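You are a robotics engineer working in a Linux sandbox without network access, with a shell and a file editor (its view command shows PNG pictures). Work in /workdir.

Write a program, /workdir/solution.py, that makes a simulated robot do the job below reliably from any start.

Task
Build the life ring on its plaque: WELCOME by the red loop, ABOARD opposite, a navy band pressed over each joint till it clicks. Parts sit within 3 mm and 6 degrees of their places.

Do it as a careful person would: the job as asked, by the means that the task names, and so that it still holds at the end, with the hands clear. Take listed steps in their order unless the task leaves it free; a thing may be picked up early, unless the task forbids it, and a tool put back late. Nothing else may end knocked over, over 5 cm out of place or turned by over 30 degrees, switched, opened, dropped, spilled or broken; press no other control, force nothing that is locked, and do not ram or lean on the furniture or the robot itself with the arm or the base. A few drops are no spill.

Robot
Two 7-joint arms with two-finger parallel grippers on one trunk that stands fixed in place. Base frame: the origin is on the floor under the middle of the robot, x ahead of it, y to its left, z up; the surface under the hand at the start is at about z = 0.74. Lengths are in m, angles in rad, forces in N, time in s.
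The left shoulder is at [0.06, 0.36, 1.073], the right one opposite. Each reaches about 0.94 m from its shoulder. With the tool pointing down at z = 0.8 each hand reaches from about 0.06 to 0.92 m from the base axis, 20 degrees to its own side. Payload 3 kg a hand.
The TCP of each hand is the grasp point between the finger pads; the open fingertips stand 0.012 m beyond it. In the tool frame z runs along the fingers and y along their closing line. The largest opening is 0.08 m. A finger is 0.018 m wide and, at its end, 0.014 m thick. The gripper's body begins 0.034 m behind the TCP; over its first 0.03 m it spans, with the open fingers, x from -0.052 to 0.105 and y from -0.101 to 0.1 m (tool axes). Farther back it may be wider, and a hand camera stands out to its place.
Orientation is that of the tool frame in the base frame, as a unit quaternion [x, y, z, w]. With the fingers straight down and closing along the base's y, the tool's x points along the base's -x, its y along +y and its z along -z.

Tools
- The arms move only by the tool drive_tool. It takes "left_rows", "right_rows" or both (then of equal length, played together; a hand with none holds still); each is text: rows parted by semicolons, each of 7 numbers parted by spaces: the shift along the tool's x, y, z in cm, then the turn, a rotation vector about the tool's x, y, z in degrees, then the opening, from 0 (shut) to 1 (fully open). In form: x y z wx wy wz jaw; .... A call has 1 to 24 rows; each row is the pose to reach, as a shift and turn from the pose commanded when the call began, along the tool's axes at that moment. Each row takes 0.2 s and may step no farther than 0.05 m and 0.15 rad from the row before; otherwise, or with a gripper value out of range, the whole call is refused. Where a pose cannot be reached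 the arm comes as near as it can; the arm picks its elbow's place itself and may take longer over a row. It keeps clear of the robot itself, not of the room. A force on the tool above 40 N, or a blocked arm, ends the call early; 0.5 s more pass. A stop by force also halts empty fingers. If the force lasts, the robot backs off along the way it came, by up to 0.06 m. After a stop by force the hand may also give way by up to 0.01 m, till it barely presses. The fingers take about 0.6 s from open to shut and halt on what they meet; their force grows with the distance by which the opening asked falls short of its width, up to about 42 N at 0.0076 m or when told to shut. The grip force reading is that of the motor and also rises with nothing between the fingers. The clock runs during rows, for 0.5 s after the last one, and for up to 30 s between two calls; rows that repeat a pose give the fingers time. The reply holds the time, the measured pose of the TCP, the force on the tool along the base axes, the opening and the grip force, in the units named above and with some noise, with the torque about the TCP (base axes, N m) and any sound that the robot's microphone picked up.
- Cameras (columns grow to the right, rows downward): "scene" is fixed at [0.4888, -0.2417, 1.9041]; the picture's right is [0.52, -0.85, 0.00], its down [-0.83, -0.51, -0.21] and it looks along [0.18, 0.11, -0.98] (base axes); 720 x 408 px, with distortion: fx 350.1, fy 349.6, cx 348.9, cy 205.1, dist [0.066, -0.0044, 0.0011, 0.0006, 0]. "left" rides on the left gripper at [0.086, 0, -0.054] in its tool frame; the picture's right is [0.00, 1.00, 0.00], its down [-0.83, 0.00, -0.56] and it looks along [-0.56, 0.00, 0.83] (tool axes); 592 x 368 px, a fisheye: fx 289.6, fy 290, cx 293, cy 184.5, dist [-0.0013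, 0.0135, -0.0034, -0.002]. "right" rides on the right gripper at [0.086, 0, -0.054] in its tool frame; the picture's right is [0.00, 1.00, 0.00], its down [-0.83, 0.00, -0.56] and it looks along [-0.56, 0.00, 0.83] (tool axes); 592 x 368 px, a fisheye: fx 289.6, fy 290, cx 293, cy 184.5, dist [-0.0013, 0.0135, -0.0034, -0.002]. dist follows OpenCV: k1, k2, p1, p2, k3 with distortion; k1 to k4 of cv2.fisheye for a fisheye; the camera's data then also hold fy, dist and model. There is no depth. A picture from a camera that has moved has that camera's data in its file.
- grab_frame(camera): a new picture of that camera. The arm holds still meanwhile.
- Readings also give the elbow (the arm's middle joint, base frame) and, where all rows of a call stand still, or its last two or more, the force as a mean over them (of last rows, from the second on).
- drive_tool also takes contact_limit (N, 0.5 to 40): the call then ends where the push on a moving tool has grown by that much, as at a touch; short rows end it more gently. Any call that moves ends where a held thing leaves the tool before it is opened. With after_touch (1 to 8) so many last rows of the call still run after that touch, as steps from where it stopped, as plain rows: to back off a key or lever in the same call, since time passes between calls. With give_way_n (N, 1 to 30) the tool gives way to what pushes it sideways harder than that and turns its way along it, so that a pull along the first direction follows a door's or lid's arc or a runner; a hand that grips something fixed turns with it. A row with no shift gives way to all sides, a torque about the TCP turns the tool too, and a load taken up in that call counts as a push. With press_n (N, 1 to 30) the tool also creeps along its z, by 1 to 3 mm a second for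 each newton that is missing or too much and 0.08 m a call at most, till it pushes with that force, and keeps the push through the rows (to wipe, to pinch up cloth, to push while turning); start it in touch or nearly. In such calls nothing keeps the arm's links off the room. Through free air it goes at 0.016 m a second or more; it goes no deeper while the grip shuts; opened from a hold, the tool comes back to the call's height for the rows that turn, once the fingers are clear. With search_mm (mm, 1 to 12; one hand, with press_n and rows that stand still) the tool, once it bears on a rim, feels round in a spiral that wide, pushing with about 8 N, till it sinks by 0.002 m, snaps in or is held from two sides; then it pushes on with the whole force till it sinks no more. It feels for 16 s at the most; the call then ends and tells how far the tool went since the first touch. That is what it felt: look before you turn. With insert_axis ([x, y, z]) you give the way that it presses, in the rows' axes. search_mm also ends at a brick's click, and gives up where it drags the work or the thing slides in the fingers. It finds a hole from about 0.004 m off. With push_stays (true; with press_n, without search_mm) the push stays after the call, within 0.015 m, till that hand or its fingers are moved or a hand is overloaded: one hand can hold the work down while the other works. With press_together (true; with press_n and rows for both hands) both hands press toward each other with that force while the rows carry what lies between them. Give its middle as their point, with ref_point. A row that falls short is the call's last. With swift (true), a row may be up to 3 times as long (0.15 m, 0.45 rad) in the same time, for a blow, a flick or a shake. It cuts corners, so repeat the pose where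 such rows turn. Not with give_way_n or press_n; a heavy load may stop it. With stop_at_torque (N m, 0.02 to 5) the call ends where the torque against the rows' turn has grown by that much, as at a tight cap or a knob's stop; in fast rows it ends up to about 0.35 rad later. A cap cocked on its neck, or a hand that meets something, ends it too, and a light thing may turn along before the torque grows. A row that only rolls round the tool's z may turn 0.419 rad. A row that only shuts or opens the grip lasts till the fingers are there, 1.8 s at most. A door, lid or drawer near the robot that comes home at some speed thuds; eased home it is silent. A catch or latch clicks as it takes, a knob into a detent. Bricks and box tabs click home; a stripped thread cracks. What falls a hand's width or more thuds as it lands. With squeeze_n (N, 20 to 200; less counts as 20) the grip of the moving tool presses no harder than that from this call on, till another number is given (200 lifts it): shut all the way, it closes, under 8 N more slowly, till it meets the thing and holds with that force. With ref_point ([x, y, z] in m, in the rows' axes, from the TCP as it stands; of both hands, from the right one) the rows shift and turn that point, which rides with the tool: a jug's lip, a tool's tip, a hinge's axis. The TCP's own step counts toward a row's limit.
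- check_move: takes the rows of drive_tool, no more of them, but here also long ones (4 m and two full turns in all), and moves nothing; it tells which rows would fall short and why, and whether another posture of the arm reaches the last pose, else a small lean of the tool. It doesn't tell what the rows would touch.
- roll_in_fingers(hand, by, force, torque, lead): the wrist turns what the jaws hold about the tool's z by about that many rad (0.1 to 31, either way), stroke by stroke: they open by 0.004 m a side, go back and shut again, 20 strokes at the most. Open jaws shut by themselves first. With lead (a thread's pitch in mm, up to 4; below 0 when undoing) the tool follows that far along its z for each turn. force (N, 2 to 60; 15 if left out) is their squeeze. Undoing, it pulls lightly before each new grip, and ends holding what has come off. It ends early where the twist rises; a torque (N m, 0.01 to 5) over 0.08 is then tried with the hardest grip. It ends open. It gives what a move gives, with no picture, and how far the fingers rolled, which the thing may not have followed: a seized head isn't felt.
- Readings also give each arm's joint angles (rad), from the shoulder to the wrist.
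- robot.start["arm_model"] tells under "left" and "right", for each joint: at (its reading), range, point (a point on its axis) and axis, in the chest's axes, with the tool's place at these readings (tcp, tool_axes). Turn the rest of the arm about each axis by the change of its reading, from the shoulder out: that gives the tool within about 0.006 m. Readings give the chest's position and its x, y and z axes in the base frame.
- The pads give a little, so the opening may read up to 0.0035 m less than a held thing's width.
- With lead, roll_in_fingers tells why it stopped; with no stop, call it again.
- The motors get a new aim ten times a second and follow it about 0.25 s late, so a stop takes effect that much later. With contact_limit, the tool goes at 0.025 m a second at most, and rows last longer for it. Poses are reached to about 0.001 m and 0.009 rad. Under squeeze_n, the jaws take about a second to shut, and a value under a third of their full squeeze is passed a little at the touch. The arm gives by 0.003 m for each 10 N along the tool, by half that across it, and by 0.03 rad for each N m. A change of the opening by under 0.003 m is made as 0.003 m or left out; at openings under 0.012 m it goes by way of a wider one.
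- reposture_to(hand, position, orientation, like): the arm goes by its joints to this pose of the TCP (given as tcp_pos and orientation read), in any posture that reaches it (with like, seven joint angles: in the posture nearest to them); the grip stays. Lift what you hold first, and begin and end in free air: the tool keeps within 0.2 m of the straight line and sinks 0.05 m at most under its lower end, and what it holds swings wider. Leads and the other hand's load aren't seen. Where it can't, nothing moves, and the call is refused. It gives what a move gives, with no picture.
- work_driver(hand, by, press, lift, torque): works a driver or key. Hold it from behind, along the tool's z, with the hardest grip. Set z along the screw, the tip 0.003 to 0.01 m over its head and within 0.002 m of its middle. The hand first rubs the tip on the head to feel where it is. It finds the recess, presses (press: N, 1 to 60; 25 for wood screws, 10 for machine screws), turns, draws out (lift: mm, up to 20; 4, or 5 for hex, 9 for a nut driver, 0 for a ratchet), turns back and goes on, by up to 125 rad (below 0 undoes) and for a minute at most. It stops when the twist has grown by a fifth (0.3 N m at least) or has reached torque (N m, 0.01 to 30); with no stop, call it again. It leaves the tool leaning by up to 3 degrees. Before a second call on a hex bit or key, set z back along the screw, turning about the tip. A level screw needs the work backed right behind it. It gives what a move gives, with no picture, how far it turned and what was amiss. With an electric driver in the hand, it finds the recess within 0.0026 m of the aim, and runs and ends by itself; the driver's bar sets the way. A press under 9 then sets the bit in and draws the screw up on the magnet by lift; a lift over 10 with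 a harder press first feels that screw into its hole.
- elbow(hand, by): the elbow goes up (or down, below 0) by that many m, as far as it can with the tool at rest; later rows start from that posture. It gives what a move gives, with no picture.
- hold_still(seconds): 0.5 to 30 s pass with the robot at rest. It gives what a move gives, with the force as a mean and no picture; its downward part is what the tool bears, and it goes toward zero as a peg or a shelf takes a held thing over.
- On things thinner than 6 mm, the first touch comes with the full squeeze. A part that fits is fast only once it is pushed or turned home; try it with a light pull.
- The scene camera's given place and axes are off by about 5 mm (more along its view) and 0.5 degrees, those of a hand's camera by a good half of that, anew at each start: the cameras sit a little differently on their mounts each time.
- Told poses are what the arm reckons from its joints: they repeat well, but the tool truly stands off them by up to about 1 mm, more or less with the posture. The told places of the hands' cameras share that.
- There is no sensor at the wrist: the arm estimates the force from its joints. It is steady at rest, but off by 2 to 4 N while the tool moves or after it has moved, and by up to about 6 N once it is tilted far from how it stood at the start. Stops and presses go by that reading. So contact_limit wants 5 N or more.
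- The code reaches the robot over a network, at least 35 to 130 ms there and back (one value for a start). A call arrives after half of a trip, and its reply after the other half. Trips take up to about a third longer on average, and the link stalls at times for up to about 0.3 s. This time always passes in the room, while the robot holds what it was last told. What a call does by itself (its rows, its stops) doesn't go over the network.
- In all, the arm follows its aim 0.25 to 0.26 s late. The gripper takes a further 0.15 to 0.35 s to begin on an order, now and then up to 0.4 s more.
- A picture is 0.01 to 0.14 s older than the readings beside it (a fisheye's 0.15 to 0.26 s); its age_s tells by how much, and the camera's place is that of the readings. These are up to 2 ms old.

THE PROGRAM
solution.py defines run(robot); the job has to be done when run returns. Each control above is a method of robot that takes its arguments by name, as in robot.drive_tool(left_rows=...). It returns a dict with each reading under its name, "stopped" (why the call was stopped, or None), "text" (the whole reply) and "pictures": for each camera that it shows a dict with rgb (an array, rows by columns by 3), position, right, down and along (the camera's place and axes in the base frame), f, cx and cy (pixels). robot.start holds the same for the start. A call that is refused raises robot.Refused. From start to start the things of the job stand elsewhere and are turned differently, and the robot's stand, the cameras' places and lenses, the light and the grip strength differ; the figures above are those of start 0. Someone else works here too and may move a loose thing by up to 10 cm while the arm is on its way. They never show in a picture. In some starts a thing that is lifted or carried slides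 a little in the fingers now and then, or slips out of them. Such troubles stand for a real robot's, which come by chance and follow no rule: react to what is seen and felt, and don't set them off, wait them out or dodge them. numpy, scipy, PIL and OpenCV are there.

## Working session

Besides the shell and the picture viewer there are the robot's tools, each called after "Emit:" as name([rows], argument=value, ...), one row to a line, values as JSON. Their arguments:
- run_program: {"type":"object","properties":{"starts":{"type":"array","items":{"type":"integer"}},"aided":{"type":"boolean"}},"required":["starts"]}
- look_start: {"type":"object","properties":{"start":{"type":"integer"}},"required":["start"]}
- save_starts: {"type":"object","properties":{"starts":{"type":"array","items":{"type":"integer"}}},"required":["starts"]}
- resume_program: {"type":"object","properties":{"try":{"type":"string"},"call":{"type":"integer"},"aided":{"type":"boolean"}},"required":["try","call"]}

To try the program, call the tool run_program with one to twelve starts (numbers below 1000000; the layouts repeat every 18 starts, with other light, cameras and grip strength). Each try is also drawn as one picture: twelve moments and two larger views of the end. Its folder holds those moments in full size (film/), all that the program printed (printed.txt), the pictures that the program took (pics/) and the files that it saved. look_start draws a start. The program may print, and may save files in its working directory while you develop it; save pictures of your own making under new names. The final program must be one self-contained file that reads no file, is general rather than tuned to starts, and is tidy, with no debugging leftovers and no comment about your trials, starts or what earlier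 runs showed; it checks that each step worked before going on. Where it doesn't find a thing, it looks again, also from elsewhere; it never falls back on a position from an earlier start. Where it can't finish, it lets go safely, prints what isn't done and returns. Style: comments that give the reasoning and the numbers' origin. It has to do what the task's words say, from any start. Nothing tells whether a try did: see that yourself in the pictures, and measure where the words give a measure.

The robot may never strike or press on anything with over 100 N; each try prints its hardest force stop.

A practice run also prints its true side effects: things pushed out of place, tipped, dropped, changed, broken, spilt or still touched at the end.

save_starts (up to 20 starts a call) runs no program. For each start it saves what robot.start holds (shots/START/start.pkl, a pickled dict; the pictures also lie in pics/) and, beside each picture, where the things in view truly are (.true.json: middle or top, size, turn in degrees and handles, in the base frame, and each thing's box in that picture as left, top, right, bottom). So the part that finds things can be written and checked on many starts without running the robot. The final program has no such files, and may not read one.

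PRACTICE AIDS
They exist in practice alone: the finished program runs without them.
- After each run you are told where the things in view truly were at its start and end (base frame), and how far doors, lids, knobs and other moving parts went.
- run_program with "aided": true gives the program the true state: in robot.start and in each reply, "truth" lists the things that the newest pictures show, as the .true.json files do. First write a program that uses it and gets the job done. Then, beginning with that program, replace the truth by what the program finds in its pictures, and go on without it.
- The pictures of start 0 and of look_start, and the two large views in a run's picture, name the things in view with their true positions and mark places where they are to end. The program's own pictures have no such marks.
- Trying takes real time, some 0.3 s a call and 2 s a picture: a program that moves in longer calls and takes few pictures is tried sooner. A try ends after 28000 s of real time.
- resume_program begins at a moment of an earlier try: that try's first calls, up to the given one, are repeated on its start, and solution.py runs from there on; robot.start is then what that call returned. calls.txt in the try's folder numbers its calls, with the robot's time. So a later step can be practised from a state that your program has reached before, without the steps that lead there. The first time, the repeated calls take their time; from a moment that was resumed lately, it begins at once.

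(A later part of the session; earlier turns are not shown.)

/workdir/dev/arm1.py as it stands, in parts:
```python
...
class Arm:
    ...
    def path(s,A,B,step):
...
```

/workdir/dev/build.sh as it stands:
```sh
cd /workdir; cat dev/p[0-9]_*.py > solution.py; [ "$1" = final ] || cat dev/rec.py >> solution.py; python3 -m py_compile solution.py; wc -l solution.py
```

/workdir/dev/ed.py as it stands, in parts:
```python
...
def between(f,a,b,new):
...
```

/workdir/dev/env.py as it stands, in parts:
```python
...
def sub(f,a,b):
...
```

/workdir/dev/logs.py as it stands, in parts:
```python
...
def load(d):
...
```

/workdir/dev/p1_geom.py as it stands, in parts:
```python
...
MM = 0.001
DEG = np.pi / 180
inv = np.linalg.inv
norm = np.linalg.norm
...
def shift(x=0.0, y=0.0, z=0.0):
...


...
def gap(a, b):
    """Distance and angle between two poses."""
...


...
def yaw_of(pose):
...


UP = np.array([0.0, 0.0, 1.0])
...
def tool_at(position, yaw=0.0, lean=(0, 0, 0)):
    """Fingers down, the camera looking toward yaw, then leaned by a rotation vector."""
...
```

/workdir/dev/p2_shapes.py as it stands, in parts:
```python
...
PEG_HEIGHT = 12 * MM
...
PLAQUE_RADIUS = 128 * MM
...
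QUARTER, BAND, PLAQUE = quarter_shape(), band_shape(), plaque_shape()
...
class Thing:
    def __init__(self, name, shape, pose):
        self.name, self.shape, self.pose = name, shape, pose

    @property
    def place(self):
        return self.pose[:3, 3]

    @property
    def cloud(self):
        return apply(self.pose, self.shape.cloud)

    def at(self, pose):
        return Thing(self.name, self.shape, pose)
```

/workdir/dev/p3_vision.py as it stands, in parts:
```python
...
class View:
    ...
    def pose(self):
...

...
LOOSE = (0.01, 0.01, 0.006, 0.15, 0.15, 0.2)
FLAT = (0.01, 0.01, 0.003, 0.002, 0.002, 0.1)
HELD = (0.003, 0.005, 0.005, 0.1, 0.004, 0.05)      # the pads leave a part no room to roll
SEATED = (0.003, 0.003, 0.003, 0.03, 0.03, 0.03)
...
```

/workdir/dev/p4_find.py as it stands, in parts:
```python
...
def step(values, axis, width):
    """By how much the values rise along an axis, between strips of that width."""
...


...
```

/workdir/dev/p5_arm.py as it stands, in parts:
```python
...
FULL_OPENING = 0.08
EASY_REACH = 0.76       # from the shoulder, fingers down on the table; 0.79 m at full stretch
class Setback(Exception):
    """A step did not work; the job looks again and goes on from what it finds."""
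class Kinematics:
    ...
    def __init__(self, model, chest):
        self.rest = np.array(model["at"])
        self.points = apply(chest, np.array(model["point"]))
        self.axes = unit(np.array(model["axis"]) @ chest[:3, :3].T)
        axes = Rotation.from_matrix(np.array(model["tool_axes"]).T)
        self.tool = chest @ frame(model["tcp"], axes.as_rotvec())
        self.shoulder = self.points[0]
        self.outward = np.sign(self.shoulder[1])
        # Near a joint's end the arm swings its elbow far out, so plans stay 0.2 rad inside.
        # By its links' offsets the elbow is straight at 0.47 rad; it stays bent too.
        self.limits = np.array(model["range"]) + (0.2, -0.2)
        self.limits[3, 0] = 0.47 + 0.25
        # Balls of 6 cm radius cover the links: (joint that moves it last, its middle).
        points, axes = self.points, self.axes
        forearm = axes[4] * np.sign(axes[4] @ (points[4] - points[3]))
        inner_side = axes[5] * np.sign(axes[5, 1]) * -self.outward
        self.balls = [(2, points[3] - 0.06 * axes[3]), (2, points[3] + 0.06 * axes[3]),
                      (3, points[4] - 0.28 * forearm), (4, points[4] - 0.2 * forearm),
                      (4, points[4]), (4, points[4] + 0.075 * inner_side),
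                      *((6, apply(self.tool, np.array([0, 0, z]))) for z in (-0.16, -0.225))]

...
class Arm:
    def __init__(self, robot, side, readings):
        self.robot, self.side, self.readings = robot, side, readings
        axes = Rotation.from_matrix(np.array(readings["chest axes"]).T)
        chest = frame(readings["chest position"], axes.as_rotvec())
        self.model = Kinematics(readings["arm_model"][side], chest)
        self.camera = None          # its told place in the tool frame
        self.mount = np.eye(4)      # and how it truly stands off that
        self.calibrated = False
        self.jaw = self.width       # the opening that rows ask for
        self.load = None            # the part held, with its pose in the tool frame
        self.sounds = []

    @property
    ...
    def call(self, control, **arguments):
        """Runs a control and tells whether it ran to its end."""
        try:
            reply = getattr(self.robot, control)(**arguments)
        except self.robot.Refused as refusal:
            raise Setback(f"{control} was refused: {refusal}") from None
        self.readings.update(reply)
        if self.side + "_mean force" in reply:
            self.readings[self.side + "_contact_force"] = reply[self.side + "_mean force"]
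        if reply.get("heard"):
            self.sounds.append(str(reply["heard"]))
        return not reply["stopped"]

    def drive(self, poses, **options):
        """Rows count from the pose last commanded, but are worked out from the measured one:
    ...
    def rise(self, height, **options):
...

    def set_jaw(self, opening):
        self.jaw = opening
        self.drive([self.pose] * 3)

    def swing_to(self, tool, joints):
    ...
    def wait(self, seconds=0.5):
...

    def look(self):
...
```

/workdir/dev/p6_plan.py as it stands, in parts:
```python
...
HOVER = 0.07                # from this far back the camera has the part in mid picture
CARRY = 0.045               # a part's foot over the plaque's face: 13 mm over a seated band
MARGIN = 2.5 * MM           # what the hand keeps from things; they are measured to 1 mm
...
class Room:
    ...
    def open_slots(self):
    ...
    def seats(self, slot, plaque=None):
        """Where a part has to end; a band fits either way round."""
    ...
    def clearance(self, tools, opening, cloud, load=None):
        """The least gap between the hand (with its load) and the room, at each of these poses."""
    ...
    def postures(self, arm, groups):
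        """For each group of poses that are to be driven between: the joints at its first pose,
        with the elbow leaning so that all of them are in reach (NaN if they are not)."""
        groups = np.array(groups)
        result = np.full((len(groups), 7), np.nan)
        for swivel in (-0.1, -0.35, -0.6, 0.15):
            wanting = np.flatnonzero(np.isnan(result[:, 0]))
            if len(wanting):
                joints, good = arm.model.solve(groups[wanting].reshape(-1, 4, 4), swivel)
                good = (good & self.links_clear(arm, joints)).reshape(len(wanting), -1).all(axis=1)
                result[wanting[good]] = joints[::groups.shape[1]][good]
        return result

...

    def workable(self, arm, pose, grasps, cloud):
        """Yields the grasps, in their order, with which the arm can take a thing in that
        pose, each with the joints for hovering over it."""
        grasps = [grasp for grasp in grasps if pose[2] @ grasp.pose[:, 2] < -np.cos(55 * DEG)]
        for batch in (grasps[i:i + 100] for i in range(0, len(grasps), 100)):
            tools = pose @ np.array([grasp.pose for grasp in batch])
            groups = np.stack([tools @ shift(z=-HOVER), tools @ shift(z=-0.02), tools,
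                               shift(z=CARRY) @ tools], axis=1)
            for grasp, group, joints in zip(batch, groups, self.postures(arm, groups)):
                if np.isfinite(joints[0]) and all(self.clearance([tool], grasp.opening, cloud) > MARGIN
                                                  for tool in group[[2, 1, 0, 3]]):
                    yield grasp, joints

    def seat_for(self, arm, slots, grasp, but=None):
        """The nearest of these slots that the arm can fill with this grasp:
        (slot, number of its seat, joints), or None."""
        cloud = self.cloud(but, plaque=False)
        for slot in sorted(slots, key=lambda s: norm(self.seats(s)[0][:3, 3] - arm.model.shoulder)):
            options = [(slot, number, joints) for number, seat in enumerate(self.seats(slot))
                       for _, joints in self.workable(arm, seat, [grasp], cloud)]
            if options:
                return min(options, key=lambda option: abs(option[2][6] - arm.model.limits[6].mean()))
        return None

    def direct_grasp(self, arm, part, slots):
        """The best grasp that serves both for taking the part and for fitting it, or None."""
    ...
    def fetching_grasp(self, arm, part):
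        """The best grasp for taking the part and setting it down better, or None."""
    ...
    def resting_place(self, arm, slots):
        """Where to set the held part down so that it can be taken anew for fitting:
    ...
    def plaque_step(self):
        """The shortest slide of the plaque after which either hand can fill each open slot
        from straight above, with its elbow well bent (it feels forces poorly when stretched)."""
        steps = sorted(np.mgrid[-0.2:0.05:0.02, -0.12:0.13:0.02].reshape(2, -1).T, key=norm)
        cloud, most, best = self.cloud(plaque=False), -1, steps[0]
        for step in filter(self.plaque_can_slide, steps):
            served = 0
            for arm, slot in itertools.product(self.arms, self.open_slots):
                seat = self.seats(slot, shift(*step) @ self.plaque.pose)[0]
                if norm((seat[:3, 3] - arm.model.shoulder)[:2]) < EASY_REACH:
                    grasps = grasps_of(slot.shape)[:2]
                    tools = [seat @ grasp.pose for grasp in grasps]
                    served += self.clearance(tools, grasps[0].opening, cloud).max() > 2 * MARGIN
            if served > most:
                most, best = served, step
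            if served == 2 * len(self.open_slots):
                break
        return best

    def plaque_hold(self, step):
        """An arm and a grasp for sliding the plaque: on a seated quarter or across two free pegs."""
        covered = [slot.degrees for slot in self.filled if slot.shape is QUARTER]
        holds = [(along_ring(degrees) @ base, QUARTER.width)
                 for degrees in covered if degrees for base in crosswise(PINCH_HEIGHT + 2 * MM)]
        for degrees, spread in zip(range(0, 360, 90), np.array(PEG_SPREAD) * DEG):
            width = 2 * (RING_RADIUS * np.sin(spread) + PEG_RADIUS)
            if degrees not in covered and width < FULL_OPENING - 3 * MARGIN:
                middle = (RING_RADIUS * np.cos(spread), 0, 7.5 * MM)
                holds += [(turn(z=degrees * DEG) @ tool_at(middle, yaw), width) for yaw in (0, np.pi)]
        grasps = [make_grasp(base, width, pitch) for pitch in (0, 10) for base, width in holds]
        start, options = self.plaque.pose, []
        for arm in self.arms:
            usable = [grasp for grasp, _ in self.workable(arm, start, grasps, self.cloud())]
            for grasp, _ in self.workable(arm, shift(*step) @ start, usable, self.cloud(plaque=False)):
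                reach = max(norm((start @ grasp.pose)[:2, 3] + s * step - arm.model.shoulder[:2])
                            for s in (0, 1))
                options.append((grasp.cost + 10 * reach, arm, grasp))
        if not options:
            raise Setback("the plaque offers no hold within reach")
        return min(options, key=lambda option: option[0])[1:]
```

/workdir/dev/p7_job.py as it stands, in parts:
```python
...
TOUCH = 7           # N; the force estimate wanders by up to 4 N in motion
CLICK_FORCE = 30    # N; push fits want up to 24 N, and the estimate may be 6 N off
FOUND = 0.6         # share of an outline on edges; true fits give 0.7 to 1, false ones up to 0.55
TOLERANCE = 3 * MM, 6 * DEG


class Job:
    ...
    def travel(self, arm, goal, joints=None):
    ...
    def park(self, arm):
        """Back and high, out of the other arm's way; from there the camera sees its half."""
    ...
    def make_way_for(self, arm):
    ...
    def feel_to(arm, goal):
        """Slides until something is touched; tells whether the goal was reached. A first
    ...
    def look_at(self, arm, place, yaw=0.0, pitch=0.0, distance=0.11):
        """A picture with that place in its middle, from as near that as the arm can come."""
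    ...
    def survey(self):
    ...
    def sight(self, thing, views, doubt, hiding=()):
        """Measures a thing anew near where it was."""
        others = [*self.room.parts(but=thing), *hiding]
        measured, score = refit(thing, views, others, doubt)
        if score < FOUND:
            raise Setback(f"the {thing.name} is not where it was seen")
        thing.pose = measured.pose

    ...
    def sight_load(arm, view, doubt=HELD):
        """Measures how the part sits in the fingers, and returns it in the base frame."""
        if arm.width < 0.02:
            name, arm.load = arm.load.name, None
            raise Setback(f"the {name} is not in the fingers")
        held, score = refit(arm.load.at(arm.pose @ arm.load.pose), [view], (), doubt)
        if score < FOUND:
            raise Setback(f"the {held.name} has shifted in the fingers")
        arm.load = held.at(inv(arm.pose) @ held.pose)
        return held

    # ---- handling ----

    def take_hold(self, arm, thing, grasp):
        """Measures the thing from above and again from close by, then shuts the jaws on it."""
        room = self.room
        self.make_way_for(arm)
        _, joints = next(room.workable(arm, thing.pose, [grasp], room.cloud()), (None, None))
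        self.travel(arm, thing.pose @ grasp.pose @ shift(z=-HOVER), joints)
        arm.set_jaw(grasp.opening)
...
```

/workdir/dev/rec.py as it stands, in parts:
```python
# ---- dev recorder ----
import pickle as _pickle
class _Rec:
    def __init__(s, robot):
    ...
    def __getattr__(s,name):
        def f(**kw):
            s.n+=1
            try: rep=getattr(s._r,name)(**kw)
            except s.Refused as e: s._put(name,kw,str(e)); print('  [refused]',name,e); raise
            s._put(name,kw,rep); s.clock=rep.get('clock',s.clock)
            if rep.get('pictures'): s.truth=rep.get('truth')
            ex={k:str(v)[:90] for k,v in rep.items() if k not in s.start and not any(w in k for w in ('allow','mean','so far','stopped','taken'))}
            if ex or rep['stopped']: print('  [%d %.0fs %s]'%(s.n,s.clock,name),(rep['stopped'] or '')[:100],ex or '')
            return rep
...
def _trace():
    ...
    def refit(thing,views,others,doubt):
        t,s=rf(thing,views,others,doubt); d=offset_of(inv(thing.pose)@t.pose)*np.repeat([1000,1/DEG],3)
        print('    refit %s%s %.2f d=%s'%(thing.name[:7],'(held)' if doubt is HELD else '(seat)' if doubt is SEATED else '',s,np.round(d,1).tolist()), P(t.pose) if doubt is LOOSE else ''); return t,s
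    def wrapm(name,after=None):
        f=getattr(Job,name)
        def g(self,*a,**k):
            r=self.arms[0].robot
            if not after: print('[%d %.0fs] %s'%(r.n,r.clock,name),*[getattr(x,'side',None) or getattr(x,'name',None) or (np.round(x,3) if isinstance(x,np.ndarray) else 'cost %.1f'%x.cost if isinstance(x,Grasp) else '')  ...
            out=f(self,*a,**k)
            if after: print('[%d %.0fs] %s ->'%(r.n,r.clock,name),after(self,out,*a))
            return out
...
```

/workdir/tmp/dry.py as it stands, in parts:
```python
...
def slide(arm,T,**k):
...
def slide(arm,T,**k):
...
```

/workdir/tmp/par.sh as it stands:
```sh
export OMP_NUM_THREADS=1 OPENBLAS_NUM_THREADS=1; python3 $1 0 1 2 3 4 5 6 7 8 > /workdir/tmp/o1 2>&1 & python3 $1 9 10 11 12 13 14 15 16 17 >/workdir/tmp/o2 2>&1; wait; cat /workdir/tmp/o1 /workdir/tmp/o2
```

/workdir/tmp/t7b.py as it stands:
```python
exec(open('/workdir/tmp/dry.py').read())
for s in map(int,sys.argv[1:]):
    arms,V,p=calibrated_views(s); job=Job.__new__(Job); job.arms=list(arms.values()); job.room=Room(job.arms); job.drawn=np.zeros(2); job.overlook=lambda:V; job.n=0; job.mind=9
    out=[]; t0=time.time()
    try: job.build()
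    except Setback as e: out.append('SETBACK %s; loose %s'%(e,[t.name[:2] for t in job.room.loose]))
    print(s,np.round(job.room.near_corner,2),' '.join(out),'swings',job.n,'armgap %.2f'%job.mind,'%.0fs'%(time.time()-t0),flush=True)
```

```bash
cd /workdir && python3 - <<'EOF'
import sys; sys.path.insert(0,'dev'); from ed import *
sub('p5',"        self.limits[3, 0] = 0.47 + 0.25\n","        self.limits[6] += (0.1, -0.1)\n        self.limits[3, 0] = 0.47 + 0.25\n")
sub('p5',"so plans stay 0.2 rad inside.\n","so plans stay 0.2 rad inside\n        # (0.3 at the last joint, which takes up the corrections).\n")
sub('p6','''                result[wanting[good]] = joints[::groups.shape[1]][good]
''','''                joints = joints.reshape(len(wanting), -1, 7)
                good &= np.ptp(joints, axis=1).max(axis=1) < 0.9      # no flip on the way
                result[wanting[good]] = joints[good, 0]
''')
sub('p6','''    def workable(self, arm, pose, grasps, cloud):
        """Yields the grasps, in their order, with which the arm can take a thing in that
        pose, each with the joints for hovering over it."""''','''    def workable(self, arm, pose, grasps, cloud, then=shift(z=CARRY)):
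        """Yields the grasps, in their order, with which the arm can take a thing in that
        pose and then shift it so, each with the joints for hovering over it."""''')
sub('p6','''            groups = np.stack([tools @ shift(z=-HOVER), tools @ shift(z=-0.02), tools,
                               shift(z=CARRY) @ tools], axis=1)''','''            groups = np.stack([tools @ shift(z=-HOVER), tools @ shift(z=-0.02), tools, then @ tools], 1)''')
sub('p6',"for tool in group[[2, 1, 0, 3]]):","for tool in group[2::-1]):")
sub('p6',"steps = sorted(np.mgrid[-0.2:0.05:0.02, -0.12:0.13:0.02].reshape(2, -1).T, key=norm)","steps = sorted(0.02 * np.mgrid[-13:3, -7:8].reshape(2, -1).T, key=norm)")
sub('p6',"            served = 0\n","            served, reach = 0, EASY_REACH + (0 if step.any() else 0.01)      # no slide for a trifle\n")
sub('p6',"[:2]) < EASY_REACH:","[:2]) < reach:")
sub('p6','''            usable = [grasp for grasp, _ in self.workable(arm, start, grasps, self.cloud())]
            for grasp, _ in self.workable(arm, shift(*step) @ start, usable, self.cloud(plaque=False)):
                reach = max(norm((start @ grasp.pose)[:2, 3] + s * step - arm.model.shoulder[:2])
                            for s in (0, 1))
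                options.append((grasp.cost + 10 * reach, arm, grasp))
''','''            for grasp, _ in self.workable(arm, start, grasps, self.cloud(), shift(*step)):
                way = [shift(*share * step) @ start @ grasp.pose for share in (0, 0.25, 0.5, 0.75, 1)]
                if self.clearance(way, grasp.opening, self.cloud(plaque=False)).min() > MARGIN:
                    reach = max(norm(tool[:3, 3] - arm.model.shoulder) for tool in way)
                    options.append((grasp.cost + 10 * reach, arm, grasp))
''')
sub('p6',"(slot, number of its seat, joints), or None.","(slot, number of its seat), or None. The seat that twists the wrist least is taken.")
sub('p6','''            options = [(slot, number, joints) for number, seat in enumerate(self.seats(slot))
                       for _, joints in self.workable(arm, seat, [grasp], cloud)]
            if options:
                return min(options, key=lambda option: abs(option[2][6] - arm.model.limits[6].mean()))
''','''            twists = {number: abs(joints[6] - arm.model.limits[6].mean())
                      for number, seat in enumerate(self.seats(slot))
                      for _, joints in self.workable(arm, seat, [grasp], cloud)}
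            if twists:
                return slot, min(twists, key=twists.get)
''')
between('p7','    # ---- handling ----',None,'''    def check_seats(self, slots, views):
        """Measures these parts against the plaque, and reopens the slot of any that is gone
        or out of tolerance. White on a glaring plaque may show too little outline to measure;
        then it stands that the part was felt to go down over its pegs."""
        room = self.room
        self.sight(room.plaque, views, FLAT)
        for slot in slots:
            seat = room.seats(slot)[0]
            hiding = [part for part in room.parts()
                      if slot.shape is QUARTER and gap(part.pose, seat)[0] > 0.01]
            part, score = fit(Thing(slot.name, slot.shape, seat), views, hiding, SEATED, (7, 5, 3, 2))
            astray = np.any(np.greater(gap(part.pose, seat), TOLERANCE))
            if score < FOUND / 2 or (astray and score > FOUND):
                room.filled.remove(slot)
                raise Setback(f"the {slot.name} does not sit in its place")

    def inspect(self):
        """Checks all that has been fitted, from three sides."""
        place = self.room.plaque.place
        arm = min(self.arms, key=lambda arm: norm(arm.pose[:3, 3] - place))
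        arm.set_jaw(FULL_OPENING)
        views = [view for yaw in (1.2, -0.5, -2.2) for view in self.look_at(arm, place, yaw, 0, 0.15)]
        self.check_seats(list(self.room.filled), views)

    # ---- handling ----

    def take_hold(self, arm, thing, grasp, then=shift(z=CARRY)):
        """Measures the thing from above and again from close by, then shuts the jaws on it.
        Returns False if those closer looks call for another grasp."""
        room = self.room

        def posture():
            return next(room.workable(arm, thing.pose, [grasp], room.cloud(), then), (None, None))[1]

        self.make_way_for(arm)
        arm.set_jaw(grasp.opening)
        self.travel(arm, thing.pose @ grasp.pose @ shift(z=-HOVER), posture())
        arm.wait()
        views = [arm.look()]
        self.sight(thing, views, FLAT if thing is room.plaque else LOOSE)
        if thing.shape is QUARTER and read_quarter(thing, views) != thing.name:
            raise Setback(f"from close by, this is not the {thing.name}")
        if posture() is None:
            return False
        arrived = self.feel_to(arm, thing.pose @ grasp.pose @ shift(z=-HOVER / 2))
        self.sight(thing, [arm.look()], FLAT if thing is room.plaque else LOOSE)
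        if not (arrived and self.feel_to(arm, thing.pose @ grasp.pose)):
            raise Setback(f"the hand met something on its way to the {thing.name}")
        arm.set_jaw(0)
        if not arm.holding:
            raise Setback(f"the fingers missed the {thing.name}")
        return True

    def lift(self, arm, part, grasp):
        self.room.loose.remove(part)
        arm.load = part.at(inv(grasp.shut))
        arm.rise(max(self.room.plaque.place[2] + CARRY - part.cloud[:, 2].min(), 0.03))
        self.sight_load(arm, arm.look(), HELD if grasp.true else LOOSE)

    @staticmethod
    def let_go(arm):
        arm.set_jaw(min(arm.width + 0.014, FULL_OPENING))
        arm.load = None
        arm.slide(arm.pose @ shift(z=-HOVER))

    def set_down(self, arm, slots=()):
        tool, joints, part = self.room.resting_place(arm, slots)
        self.travel(arm, shift(z=CARRY) @ tool, joints)
        arm.slide(tool, contact_limit=TOUCH)
        self.let_go(arm)
        self.room.loose.append(part)

    def slide_plaque(self, step):
        plaque = self.room.plaque
        arm, grasp = self.room.plaque_hold(step)
        if not self.take_hold(arm, plaque, grasp, shift(*step)):
            raise Setback("there is no room for the fingers on the plaque")
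        before = arm.pose
        arm.slide(shift(*step) @ before, speed=0.04)
        moved = (arm.pose - before)[:2, 3]
        plaque.pose, self.drawn = shift(*moved) @ plaque.pose, self.drawn + moved
        self.let_go(arm)
        self.sight(plaque, [arm.look()], FLAT)
        if norm(moved - step) > 0.005:
            raise Setback("the plaque did not come all the way")

    def lower_into(self, arm, slot, number):
        """Brings the held part down to its seat. Part and plaque are measured in the same
        pictures, so that the errors of camera and arm cancel; the pegs allow 0.8 mm."""
        room = self.room

        def over_seat(height):
            return room.seats(slot)[number] @ shift(z=height) @ inv(arm.load.pose)

        def posture():
            way = [over_seat(CARRY), over_seat(0), over_seat(0) @ shift(z=-HOVER)]
            joints = room.postures(arm, [way])[0]
            if np.isnan(joints[0]) or room.clearance(way, arm.width, room.cloud(plaque=False)).min() < MM:
                raise Setback(f"the {slot.name} cannot be fitted as it sits in the fingers")
            return joints

        def measure():
            view = arm.look()
            self.sight(room.plaque, [view], FLAT, [self.sight_load(arm, view)])
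            posture()

        self.travel(arm, over_seat(CARRY), posture())
        arm.wait()
        measure()
        arm.slide(over_seat(0.035))        # lined up while still over its neighbours
        for attempt in range(4):
            arm.slide(over_seat(PEG_HEIGHT + 5 * MM), contact_limit=TOUCH)
            measure()
            arm.slide(over_seat(PEG_HEIGHT + 3 * MM), contact_limit=TOUCH)
            if not arm.slide(over_seat(0), contact_limit=TOUCH) and attempt >= 2 and arm.holding:
                arm.push(SEATING_FORCE, search_mm=3)        # sight alone has failed twice
            if arm.holding and arm.pose[2, 3] - over_seat(0)[2, 3] < PEG_HEIGHT / 3:
                return
        raise Setback(f"the {slot.name} does not go down into its place")

    def press_with_fingertips(self, arm, slot):
        """For a band that slid up between the pads: shut fingers push on its crown."""
        seat = self.room.seats(slot)[0]
        arm.set_jaw(0)
        arm.slide(tool_at(seat[:3, 3] + 0.06 * UP, yaw_of(arm.pose)))
        arm.rise(-0.018, contact_limit=TOUCH)        # tips 12 mm long, crown 32 mm high
        arm.push(CLICK_FORCE + 5)
        arm.rise(0.045)
        arm.set_jaw(FULL_OPENING)

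    def fit_part(self, arm, slot, number):
        arm.clicked = False
        self.lower_into(arm, slot, number)
        arm.push(CLICK_FORCE if slot.shape is BAND else SEATING_FORCE)
        self.let_go(arm)
        if slot.shape is BAND and not arm.clicked:
            self.press_with_fingertips(arm, slot)
            if not arm.clicked:
                raise Setback("the band did not click")
        self.room.filled.append(slot)
        self.check_seats([slot], [arm.look()])

    def next_part(self):
        """Takes a part that is due and fits it; or, where no one grasp serves for both, sets it
        down in front of the robot for the next round. What has fallen on the plaque goes first."""
        room, due = self.room, self.room.open_slots[0].name
        fallen = [part for part in room.loose
                  if norm((part.cloud - room.plaque.place)[:, :2], axis=1).min() < PLAQUE_RADIUS]
        parts = fallen or [part for part in room.loose if part.name == due]
        if not parts:
            raise Setback(f"no loose {due} was found")
        if not fallen and (step := room.plaque_step()).any():
            self.slide_plaque(step)
        slots = [slot for slot in room.open_slots if slot.name == due]
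        pairs = sorted(itertools.product(self.arms, parts),
                       key=lambda pair: norm(pair[1].place - pair[0].model.shoulder))
        plans = itertools.chain(
            ((arm, part, room.direct_grasp(arm, part, slots)) for arm, part in pairs if part.name == due),
            ((arm, part, room.fetching_grasp(arm, part)) for arm, part in pairs))
        arm, part, grasp = next((plan for plan in plans if plan[2]), (None,) * 3)
        if not grasp:
            raise Setback(f"the {parts[0].name} lies where no hand can take it")
        if self.take_hold(arm, part, grasp):
            self.lift(arm, part, grasp)
            slots = slots if part.name == due else []
            if grasp.true and (seat := room.seat_for(arm, slots, grasp)):
                self.fit_part(arm, *seat)
            else:
                self.set_down(arm, slots)

    # ---- the whole ----

    def fit_all(self, shape):
        for _ in range(24):      # four parts, each taken up a few times at most
            if all(slot.shape is not shape for slot in self.room.open_slots):
                return
            self.next_part()
        raise Setback("the parts keep being set down without being fitted")

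    def build(self):
        """Does what is still to do, from whatever state things are in."""
        room = self.room
        self.free_hands()
        self.survey()
        self.fit_all(QUARTER)
        if len(room.filled) == 4:      # the bands lock the quarters, so these are checked first
            self.inspect()
        self.fit_all(BAND)
        way_back = next(filter(room.plaque_can_slide, np.outer((-1, -0.85, -0.7), self.drawn)), 0)
        if norm(way_back) > 0.02:
            self.slide_plaque(way_back)
        self.inspect()

    def free_hands(self):
        for arm in self.arms:
            low = self.room.table + 0.085 - arm.pose[2, 3]      # under the height for carrying
            if arm.load and arm.holding:
                arm.rise(max(low, 0))
                self.set_down(arm)
            elif low > 0:
                self.let_go(arm)
            arm.load = None
            arm.set_jaw(FULL_OPENING)

    def stand_clear(self):
        """Ends with empty hands, parked. A part with no better place is put down where it is."""
        with contextlib.suppress(Setback):
            self.free_hands()
        for arm in sorted(self.arms, key=lambda arm: arm.pose[2, 3]):
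            with contextlib.suppress(Setback):
                if arm.load:
                    arm.rise(self.room.table - arm.pose[2, 3], contact_limit=TOUCH)
                    self.let_go(arm)
                self.park(arm)


def run(robot):
    job, trouble = Job(robot), None
    setbacks = collections.Counter()      # by how many parts had been fitted
    while max(setbacks.values(), default=0) < MAX_SETBACKS:
        try:
            job.build()
            trouble = None
            break
        except Setback as setback:
            trouble = str(setback)
            setbacks[len(job.room.filled)] += 1
            print(f"Looking again: {trouble}.")
    job.stand_clear()
    if trouble:
        missing = [f"{slot.name} at {slot.degrees} degrees" for slot in job.room.open_slots]
        print(f"Not done: {', '.join(missing) or 'putting the plaque back and the last check'}"
              f" ({trouble}).")
    else:
        print("The life ring is built: all four bands clicked and all parts were seen in place.")
''')
sub('p7','''        if arm.width < 0.02:
            name, arm.load = arm.load.name, None
            raise Setback(f"the {name} is not in the fingers")
''','''        if not arm.holding:
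            raise Setback(f"the {arm.load.name} has left the fingers")
''')
sub('p7',"CLICK_FORCE = 30 ","SEATING_FORCE = 10  # N; a quarter slides onto its pegs freely\nCLICK_FORCE = 30 ")
sub('p7',"TOLERANCE = 3 * MM, 6 * DEG\n","TOLERANCE = 3 * MM, 6 * DEG\nMAX_SETBACKS = 7    # over any one part\n")
sub('p7',"        others = [*self.room.parts(but=thing), *hiding]\n","        if not views:\n            raise Setback(f\"no camera can come near the {thing.name}\")\n        others = [*self.room.parts(but=thing), *hiding]\n")
sub('p5',"        self.sounds = []\n","        self.clicked = False\n")
sub('p5','''        if reply.get("heard"):
            self.sounds.append(str(reply["heard"]))
''','''        self.clicked |= any(sound in str(reply.get("heard")) for sound in ("snap", "click"))
''')
sub('p5','''    @property
    def force(self):''','''    @property
    def holding(self):
        return self.jaw == 0 and self.width > 0.018      # nothing is held by less than 25 mm

    @property
    def force(self):''')
sub('p5','''    def set_jaw(self, opening):
        self.jaw = opening
        self.drive([self.pose] * 3)
''','''    def push(self, force, **options):
        """Pushes straight down for 2 s, then eases off: the arm gives 0.5 mm a newton."""
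        self.drive([self.pose] * 10, press_n=force, insert_axis=(-self.pose[2, :3]).tolist(), **options)
        self.rise(max(self.force[2], 0) * 0.5 * MM)

    def set_jaw(self, opening):
        if opening != self.jaw:
            self.jaw = opening
            self.drive([self.pose] * 3)
''')
s=open('dev/rec.py').read()
s=s.replace("'(held)' if doubt is HELD else '(seat)' if doubt is SEATED else ''","'(held)' if doubt is HELD else ''").replace("    def wrapm(","""    global fit
    ft=fit
    def fit(thing,views,others=(),doubt=LOOSE,*a,**k):
        t,s=ft(thing,views,others,doubt,*a,**k)
        if doubt is SEATED: g=gap(t.pose,thing.pose); print('    seat %s n%d %.2f %.1fmm %.1fdeg'%(thing.name[:7],len(views),s,g[0]/MM,g[1]/DEG))
        return t,s
    def wrapm(""")
# keep the console short: details go to trace.txt
s=s.replace("import pickle as _pickle\n","""import pickle as _pickle, builtins as _b
_tr=open('trace.txt','w')
def print(*a):
    t=' '.join(map(str,a)); _tr.write(t+'\\n'); _tr.flush()
    if t[0] not in ' [': _b.print(t)
""").replace("(rep['stopped'] or '')[:100]","(rep['stopped'] or '').replace('the force on the tool changed by as much as was asked','TOUCH').split('; the commanded')[0][:140]")
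open('dev/rec.py','w').write(s)
EOF
cat >> tmp/dry.py <<'EOF'
def _push(arm,*a,**k): arm.clicked=True
Arm.push=_push; Job.check_seats=lambda *a:None
_rq=read_quarter
def read_quarter(t,v): return t.name if v[0] is None else _rq(t,v)
EOF
sh tmp/par.sh tmp/t7b.py | sed -e 's/(0.0)//g' | grep -E '!|SETB|Error|line|^13|^14'; sh dev/build.sh
```

```text
  File "/workdir/tmp/t7b.py", line 5, in <module>
  File "/workdir/dev/p7_job.py", line 328, in build
  File "/workdir/dev/p7_job.py", line 320, in fit_all
  File "/workdir/dev/p7_job.py", line 296, in next_part
  File "/workdir/dev/p7_job.py", line 219, in slide_plaque
TypeError: th() takes 4 positional arguments but 5 were given
  File "/workdir/tmp/t7b.py", line 5, in <module>
  File "/workdir/dev/p7_job.py", line 328, in build
  File "/workdir/dev/p7_job.py", line 320, in fit_all
  File "/workdir/dev/p7_job.py", line 296, in next_part
  File "/workdir/dev/p7_job.py", line 219, in slide_plaque
TypeError: th() takes 4 positional arguments but 5 were given
1564 solution.py
```

Emit:
run_program(starts=[0,1,13,14,17], aided=true)

```text
start 0: the program crashed; ended at 460 s after 298 calls; force stops 0; side effects: none; picture: runs/009_start0/film.png
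truly, at the start (base frame, m): round plaque middle [0.711, -0.033, 0.753], turned 90.0 degrees; welcome ring quarter middle [0.843, 0.424, 0.763], turned 93.0 degrees; aboard ring quarter middle [0.698, 0.431, 0.763], turned 174.0 degrees; plain ring quarter middle [0.878, -0.369, 0.763], turned 179.0 degrees; plain ring quarter middle [0.666, -0.487, 0.763], turned 68.0 degrees; navy band middle [0.865, 0.227, 0.765], turned 83.0 degrees; navy band middle [0.656, 0.199, 0.761], turned -126.0 degrees; navy band middle [0.887, -0.236, 0.761], turned -168.0 degrees; navy band middle [0.683, -0.309, 0.765], turned 46.0 degrees; life ring parts board middle [0.759, -0.383, 0.744], turned -94.0 degrees; life ring parts board middle [0.791, 0.322, 0.744], turned -101.0 degrees
truly, at the end (base frame, m): round plaque middle [0.715, -0.033, 0.753], turned 84.0 degrees; welcome ring quarter middle [0.655, -0.026, 0.768], turned 84.0 degrees; aboard ring quarter middle [0.811, -0.043, 0.768], turned -94.0 degrees; plain ring quarter middle [0.74, 0.043, 0.768], turned -6.0 degrees; plain ring quarter middle [0.726, -0.113, 0.768], turned 173.0 degrees; navy band middle [0.8, 0.02, 0.77], turned 174.0 degrees; navy band middle [0.678, 0.034, 0.77], turned 84.0 degrees; navy band middle [0.789, -0.103, 0.77], turned -95.0 degrees; navy band middle [0.666, -0.089, 0.77], turned 174.0 degrees; leaflet middle [1.053, -0.014, 0.873], turned -90.0 degrees; life ring parts board middle [0.759, -0.383, 0.744], turned -94.0 degrees; life ring parts board middle [0.791, 0.322, 0.744], turned -101.0 degrees
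truly, parts that move: left small pail handle turns from 0 (shut) to 266 (open) degrees: -0 at the start, -0 to -0 on the way, -0 at the end
Traceback (most recent call last):
  File "solution.py", line 1537, in run
    _run(_Rec(robot))
    ~~~~^^^^^^^^^^^^^
  File "solution.py", line 1502, in run
    job.stand_clear()
    ~~~~~~~~~~~~~~~^^
  File "solution.py", line 1480, in stand_clear
    with contextlib.suppress(Setback):
         ^^^^^^^^^^
NameError: name 'contextlib' is not defined. Did you forget to import 'contextlib'?

start 1: the program crashed; ended at 821 s after 509 calls; force stops 0; side effects: none; picture: runs/009_start1/film.png
truly, at the start (base frame, m): round plaque middle [0.783, -0.029, 0.753], turned -94.0 degrees; welcome ring quarter middle [0.855, 0.364, 0.761], turned 77.0 degrees; aboard ring quarter middle [0.676, 0.446, 0.763], turned -28.0 degrees; plain ring quarter middle [0.883, -0.502, 0.763], turned -128.0 degrees; plain ring quarter middle [0.724, -0.46, 0.763], turned -84.0 degrees; navy band middle [0.827, 0.158, 0.761], turned 12.0 degrees; navy band middle [0.664, 0.166, 0.765], turned 108.0 degrees; navy band middle [0.795, -0.203, 0.753], turned 14.0 degrees; navy band middle [0.708, -0.25, 0.765], turned -101.0 degrees; life ring parts board middle [0.78, -0.38, 0.744], turned -90.0 degrees; life ring parts board middle [0.732, 0.298, 0.744], turned -83.0 degrees
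truly, at the end (base frame, m): round plaque middle [0.776, -0.027, 0.753], turned -93.0 degrees; welcome ring quarter middle [0.836, -0.031, 0.768], turned -94.0 degrees; aboard ring quarter middle [0.681, -0.02, 0.768], turned 87.0 degrees; plain ring quarter middle [0.762, 0.053, 0.768], turned -3.0 degrees; plain ring quarter middle [0.753, -0.104, 0.768], turned 176.0 degrees; navy band middle [0.823, 0.033, 0.77], turned -4.0 degrees; navy band middle [0.7, 0.04, 0.77], turned -96.0 degrees; navy band middle [0.815, -0.091, 0.77], turned -94.0 degrees; navy band middle [0.692, -0.083, 0.77], turned -4.0 degrees; leaflet middle [1.055, -0.076, 0.873], turned -89.0 degrees; life ring parts board middle [0.732, 0.298, 0.744], turned -83.0 degrees; life ring parts board middle [0.78, -0.38, 0.744], turned -90.0 degrees
Looking again: the WELCOME quarter has left the fingers.
Looking again: the WELCOME quarter is not where it was seen.
Looking again: no loose WELCOME quarter was found.
Looking again: the WELCOME quarter lies where no hand can take it.
Looking again: the WELCOME quarter lies where no hand can take it.
Looking again: no loose WELCOME quarter was found.
Traceback (most recent call last):
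  File "solution.py", line 1537, in run
    _run(_Rec(robot))
    ~~~~^^^^^^^^^^^^^
  File "solution.py", line 1502, in run
    job.stand_clear()
    ~~~~~~~~~~~~~~~^^
  File "solution.py", line 1480, in stand_clear
    with contextlib.suppress(Setback):
         ^^^^^^^^^^
NameError: name 'contextlib' is not defined. Did you forget to import 'contextlib'?

start 13: the program crashed; ended at 552 s after 338 calls; force stops 0; side effects: none; picture: runs/009_start13/film.png
truly, at the start (base frame, m): round plaque middle [0.743, 0.056, 0.753], turned -95.0 degrees; welcome ring quarter middle [0.88, 0.55, 0.763], turned -68.0 degrees; aboard ring quarter middle [0.715, 0.477, 0.763], turned -32.0 degrees; plain ring quarter middle [0.881, -0.348, 0.763], turned -124.0 degrees; plain ring quarter middle [0.686, -0.435, 0.763], turned 72.0 degrees; navy band middle [0.818, 0.264, 0.765], turned -22.0 degrees; navy band middle [0.653, 0.362, 0.761], turned -28.0 degrees; navy band middle [0.805, -0.22, 0.765], turned -12.0 degrees; navy band middle [0.692, -0.151, 0.765], turned -1.0 degrees; life ring parts board middle [0.782, 0.413, 0.744], turned -93.0 degrees; life ring parts board middle [0.784, -0.29, 0.744], turned -91.0 degrees
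truly, at the end (base frame, m): round plaque middle [0.743, 0.065, 0.753], turned -89.0 degrees; welcome ring quarter middle [0.803, 0.067, 0.768], turned -89.0 degrees; aboard ring quarter middle [0.647, 0.064, 0.768], turned 92.0 degrees; plain ring quarter middle [0.723, 0.144, 0.768], turned 1.0 degrees; plain ring quarter middle [0.726, -0.014, 0.768], turned -180.0 degrees; navy band middle [0.785, 0.128, 0.77], turned 1.0 degrees; navy band middle [0.661, 0.126, 0.77], turned -88.0 degrees; navy band middle [0.788, 0.005, 0.77], turned 90.0 degrees; navy band middle [0.664, 0.003, 0.77], turned -179.0 degrees; leaflet middle [1.055, 0.169, 0.873], turned -88.0 degrees; life ring parts board middle [0.782, 0.413, 0.744], turned -93.0 degrees; life ring parts board middle [0.784, -0.29, 0.744], turned -91.0 degrees; shredded paper tuft middle [0.478, -0.716, 0.983], turned -60.0 degrees; left small pail handle middle [0.497, -0.758, 0.929], turned to -0.0 degrees (shut 0.0, open 266.0)
truly, parts that move: left small pail handle turns from 0 (shut) to 266 (open) degrees: -0 at the start, -0 to -0 on the way, -0 at the end
Looking again: the WELCOME quarter lies where no hand can take it.
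Traceback (most recent call last):
  File "solution.py", line 1537, in run
    _run(_Rec(robot))
    ~~~~^^^^^^^^^^^^^
  File "solution.py", line 1502, in run
    job.stand_clear()
    ~~~~~~~~~~~~~~~^^
  File "solution.py", line 1480, in stand_clear
    with contextlib.suppress(Setback):
         ^^^^^^^^^^
NameError: name 'contextlib' is not defined. Did you forget to import 'contextlib'?

start 14: the program crashed; ended at 507 s after 337 calls; force stops 0; side effects: none; picture: runs/009_start14/film.png
truly, at the start (base frame, m): round plaque middle [0.666, -0.049, 0.753], turned -90.0 degrees; welcome ring quarter middle [0.754, 0.441, 0.763], turned 86.0 degrees; aboard ring quarter middle [0.61, 0.46, 0.763], turned -15.0 degrees; plain ring quarter middle [0.764, -0.463, 0.763], turned -107.0 degrees; plain ring quarter middle [0.607, -0.401, 0.763], turned -37.0 degrees; navy band middle [0.763, 0.24, 0.765], turned -86.0 degrees; navy band middle [0.558, 0.156, 0.761], turned 137.0 degrees; navy band middle [0.793, -0.308, 0.765], turned 143.0 degrees; navy band middle [0.637, -0.232, 0.765], turned 106.0 degrees; life ring parts board middle [0.682, -0.387, 0.744], turned -98.0 degrees; life ring parts board middle [0.672, 0.31, 0.744], turned -90.0 degrees
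truly, at the end (base frame, m): round plaque middle [0.664, -0.05, 0.753], turned -92.0 degrees; welcome ring quarter middle [0.724, -0.052, 0.768], turned -92.0 degrees; aboard ring quarter middle [0.568, -0.048, 0.768], turned 87.0 degrees; plain ring quarter middle [0.648, 0.028, 0.768], turned -1.0 degrees; plain ring quarter middle [0.642, -0.129, 0.768], turned 178.0 degrees; navy band middle [0.71, 0.01, 0.77], turned 179.0 degrees; navy band middle [0.587, 0.013, 0.77], turned 88.0 degrees; navy band middle [0.705, -0.113, 0.77], turned -92.0 degrees; navy band middle [0.581, -0.109, 0.77], turned 178.0 degrees; leaflet middle [0.958, -0.04, 0.873], turned -91.0 degrees; life ring parts board middle [0.682, -0.387, 0.744], turned -98.0 degrees; life ring parts board middle [0.672, 0.31, 0.744], turned -90.0 degrees
Looking again: the band is not where it was seen.
Traceback (most recent call last):
  File "solution.py", line 1537, in run
    _run(_Rec(robot))
    ~~~~^^^^^^^^^^^^^
  File "solution.py", line 1502, in run
    job.stand_clear()
    ~~~~~~~~~~~~~~~^^
  File "solution.py", line 1480, in stand_clear
    with contextlib.suppress(Setback):
         ^^^^^^^^^^
NameError: name 'contextlib' is not defined. Did you forget to import 'contextlib'?

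start 17: the program crashed; ended at 631 s after 411 calls; force stops 0; side effects: none; picture: runs/009_start17/film.png
truly, at the start (base frame, m): round plaque middle [0.746, -0.06, 0.753], turned -88.0 degrees; welcome ring quarter middle [0.865, 0.424, 0.762], turned -136.0 degrees; aboard ring quarter middle [0.683, 0.393, 0.763], turned 56.0 degrees; plain ring quarter middle [0.864, -0.494, 0.763], turned -156.0 degrees; plain ring quarter middle [0.686, -0.503, 0.763], turned -96.0 degrees; navy band middle [0.83, 0.178, 0.761], turned -84.0 degrees; navy band middle [0.638, 0.184, 0.753], turned -80.0 degrees; navy band middle [0.892, -0.267, 0.765], turned -52.0 degrees; navy band middle [0.704, -0.268, 0.761], turned -56.0 degrees; life ring parts board middle [0.752, 0.325, 0.744], turned -80.0 degrees; life ring parts board middle [0.795, -0.375, 0.744], turned -96.0 degrees
truly, at the end (base frame, m): round plaque middle [0.677, -0.071, 0.753], turned -106.0 degrees; welcome ring quarter middle [0.734, -0.088, 0.768], turned -106.0 degrees; aboard ring quarter middle [0.584, -0.045, 0.768], turned 74.0 degrees; plain ring quarter middle [0.68, 0.009, 0.768], turned -16.0 degrees; plain ring quarter middle [0.636, -0.141, 0.768], turned 163.0 degrees; navy band middle [0.735, -0.024, 0.77], turned 165.0 degrees; navy band middle [0.618, 0.01, 0.77], turned -107.0 degrees; navy band middle [0.7, -0.142, 0.77], turned 73.0 degrees; navy band middle [0.582, -0.107, 0.77], turned 164.0 degrees; life ring parts board middle [0.795, -0.375, 0.744], turned -96.0 degrees; leaflet middle [1.051, -0.083, 0.873], turned -90.0 degrees; life ring parts board middle [0.752, 0.325, 0.744], turned -80.0 degrees
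truly, parts that move: left small pail handle turns from 0 (shut) to 266 (open) degrees: -0 at the start, -0 to -0 on the way, -0 at the end
Looking again: the plaque did not come all the way.
Looking again: the plaque is not where it was seen.
Traceback (most recent call last):
  File "solution.py", line 1537, in run
    _run(_Rec(robot))
    ~~~~^^^^^^^^^^^^^
  File "solution.py", line 1502, in run
    job.stand_clear()
    ~~~~~~~~~~~~~~~^^
  File "solution.py", line 1480, in stand_clear
    with contextlib.suppress(Setback):
         ^^^^^^^^^^
NameError: name 'contextlib' is not defined. Did you forget to import 'contextlib'?
```

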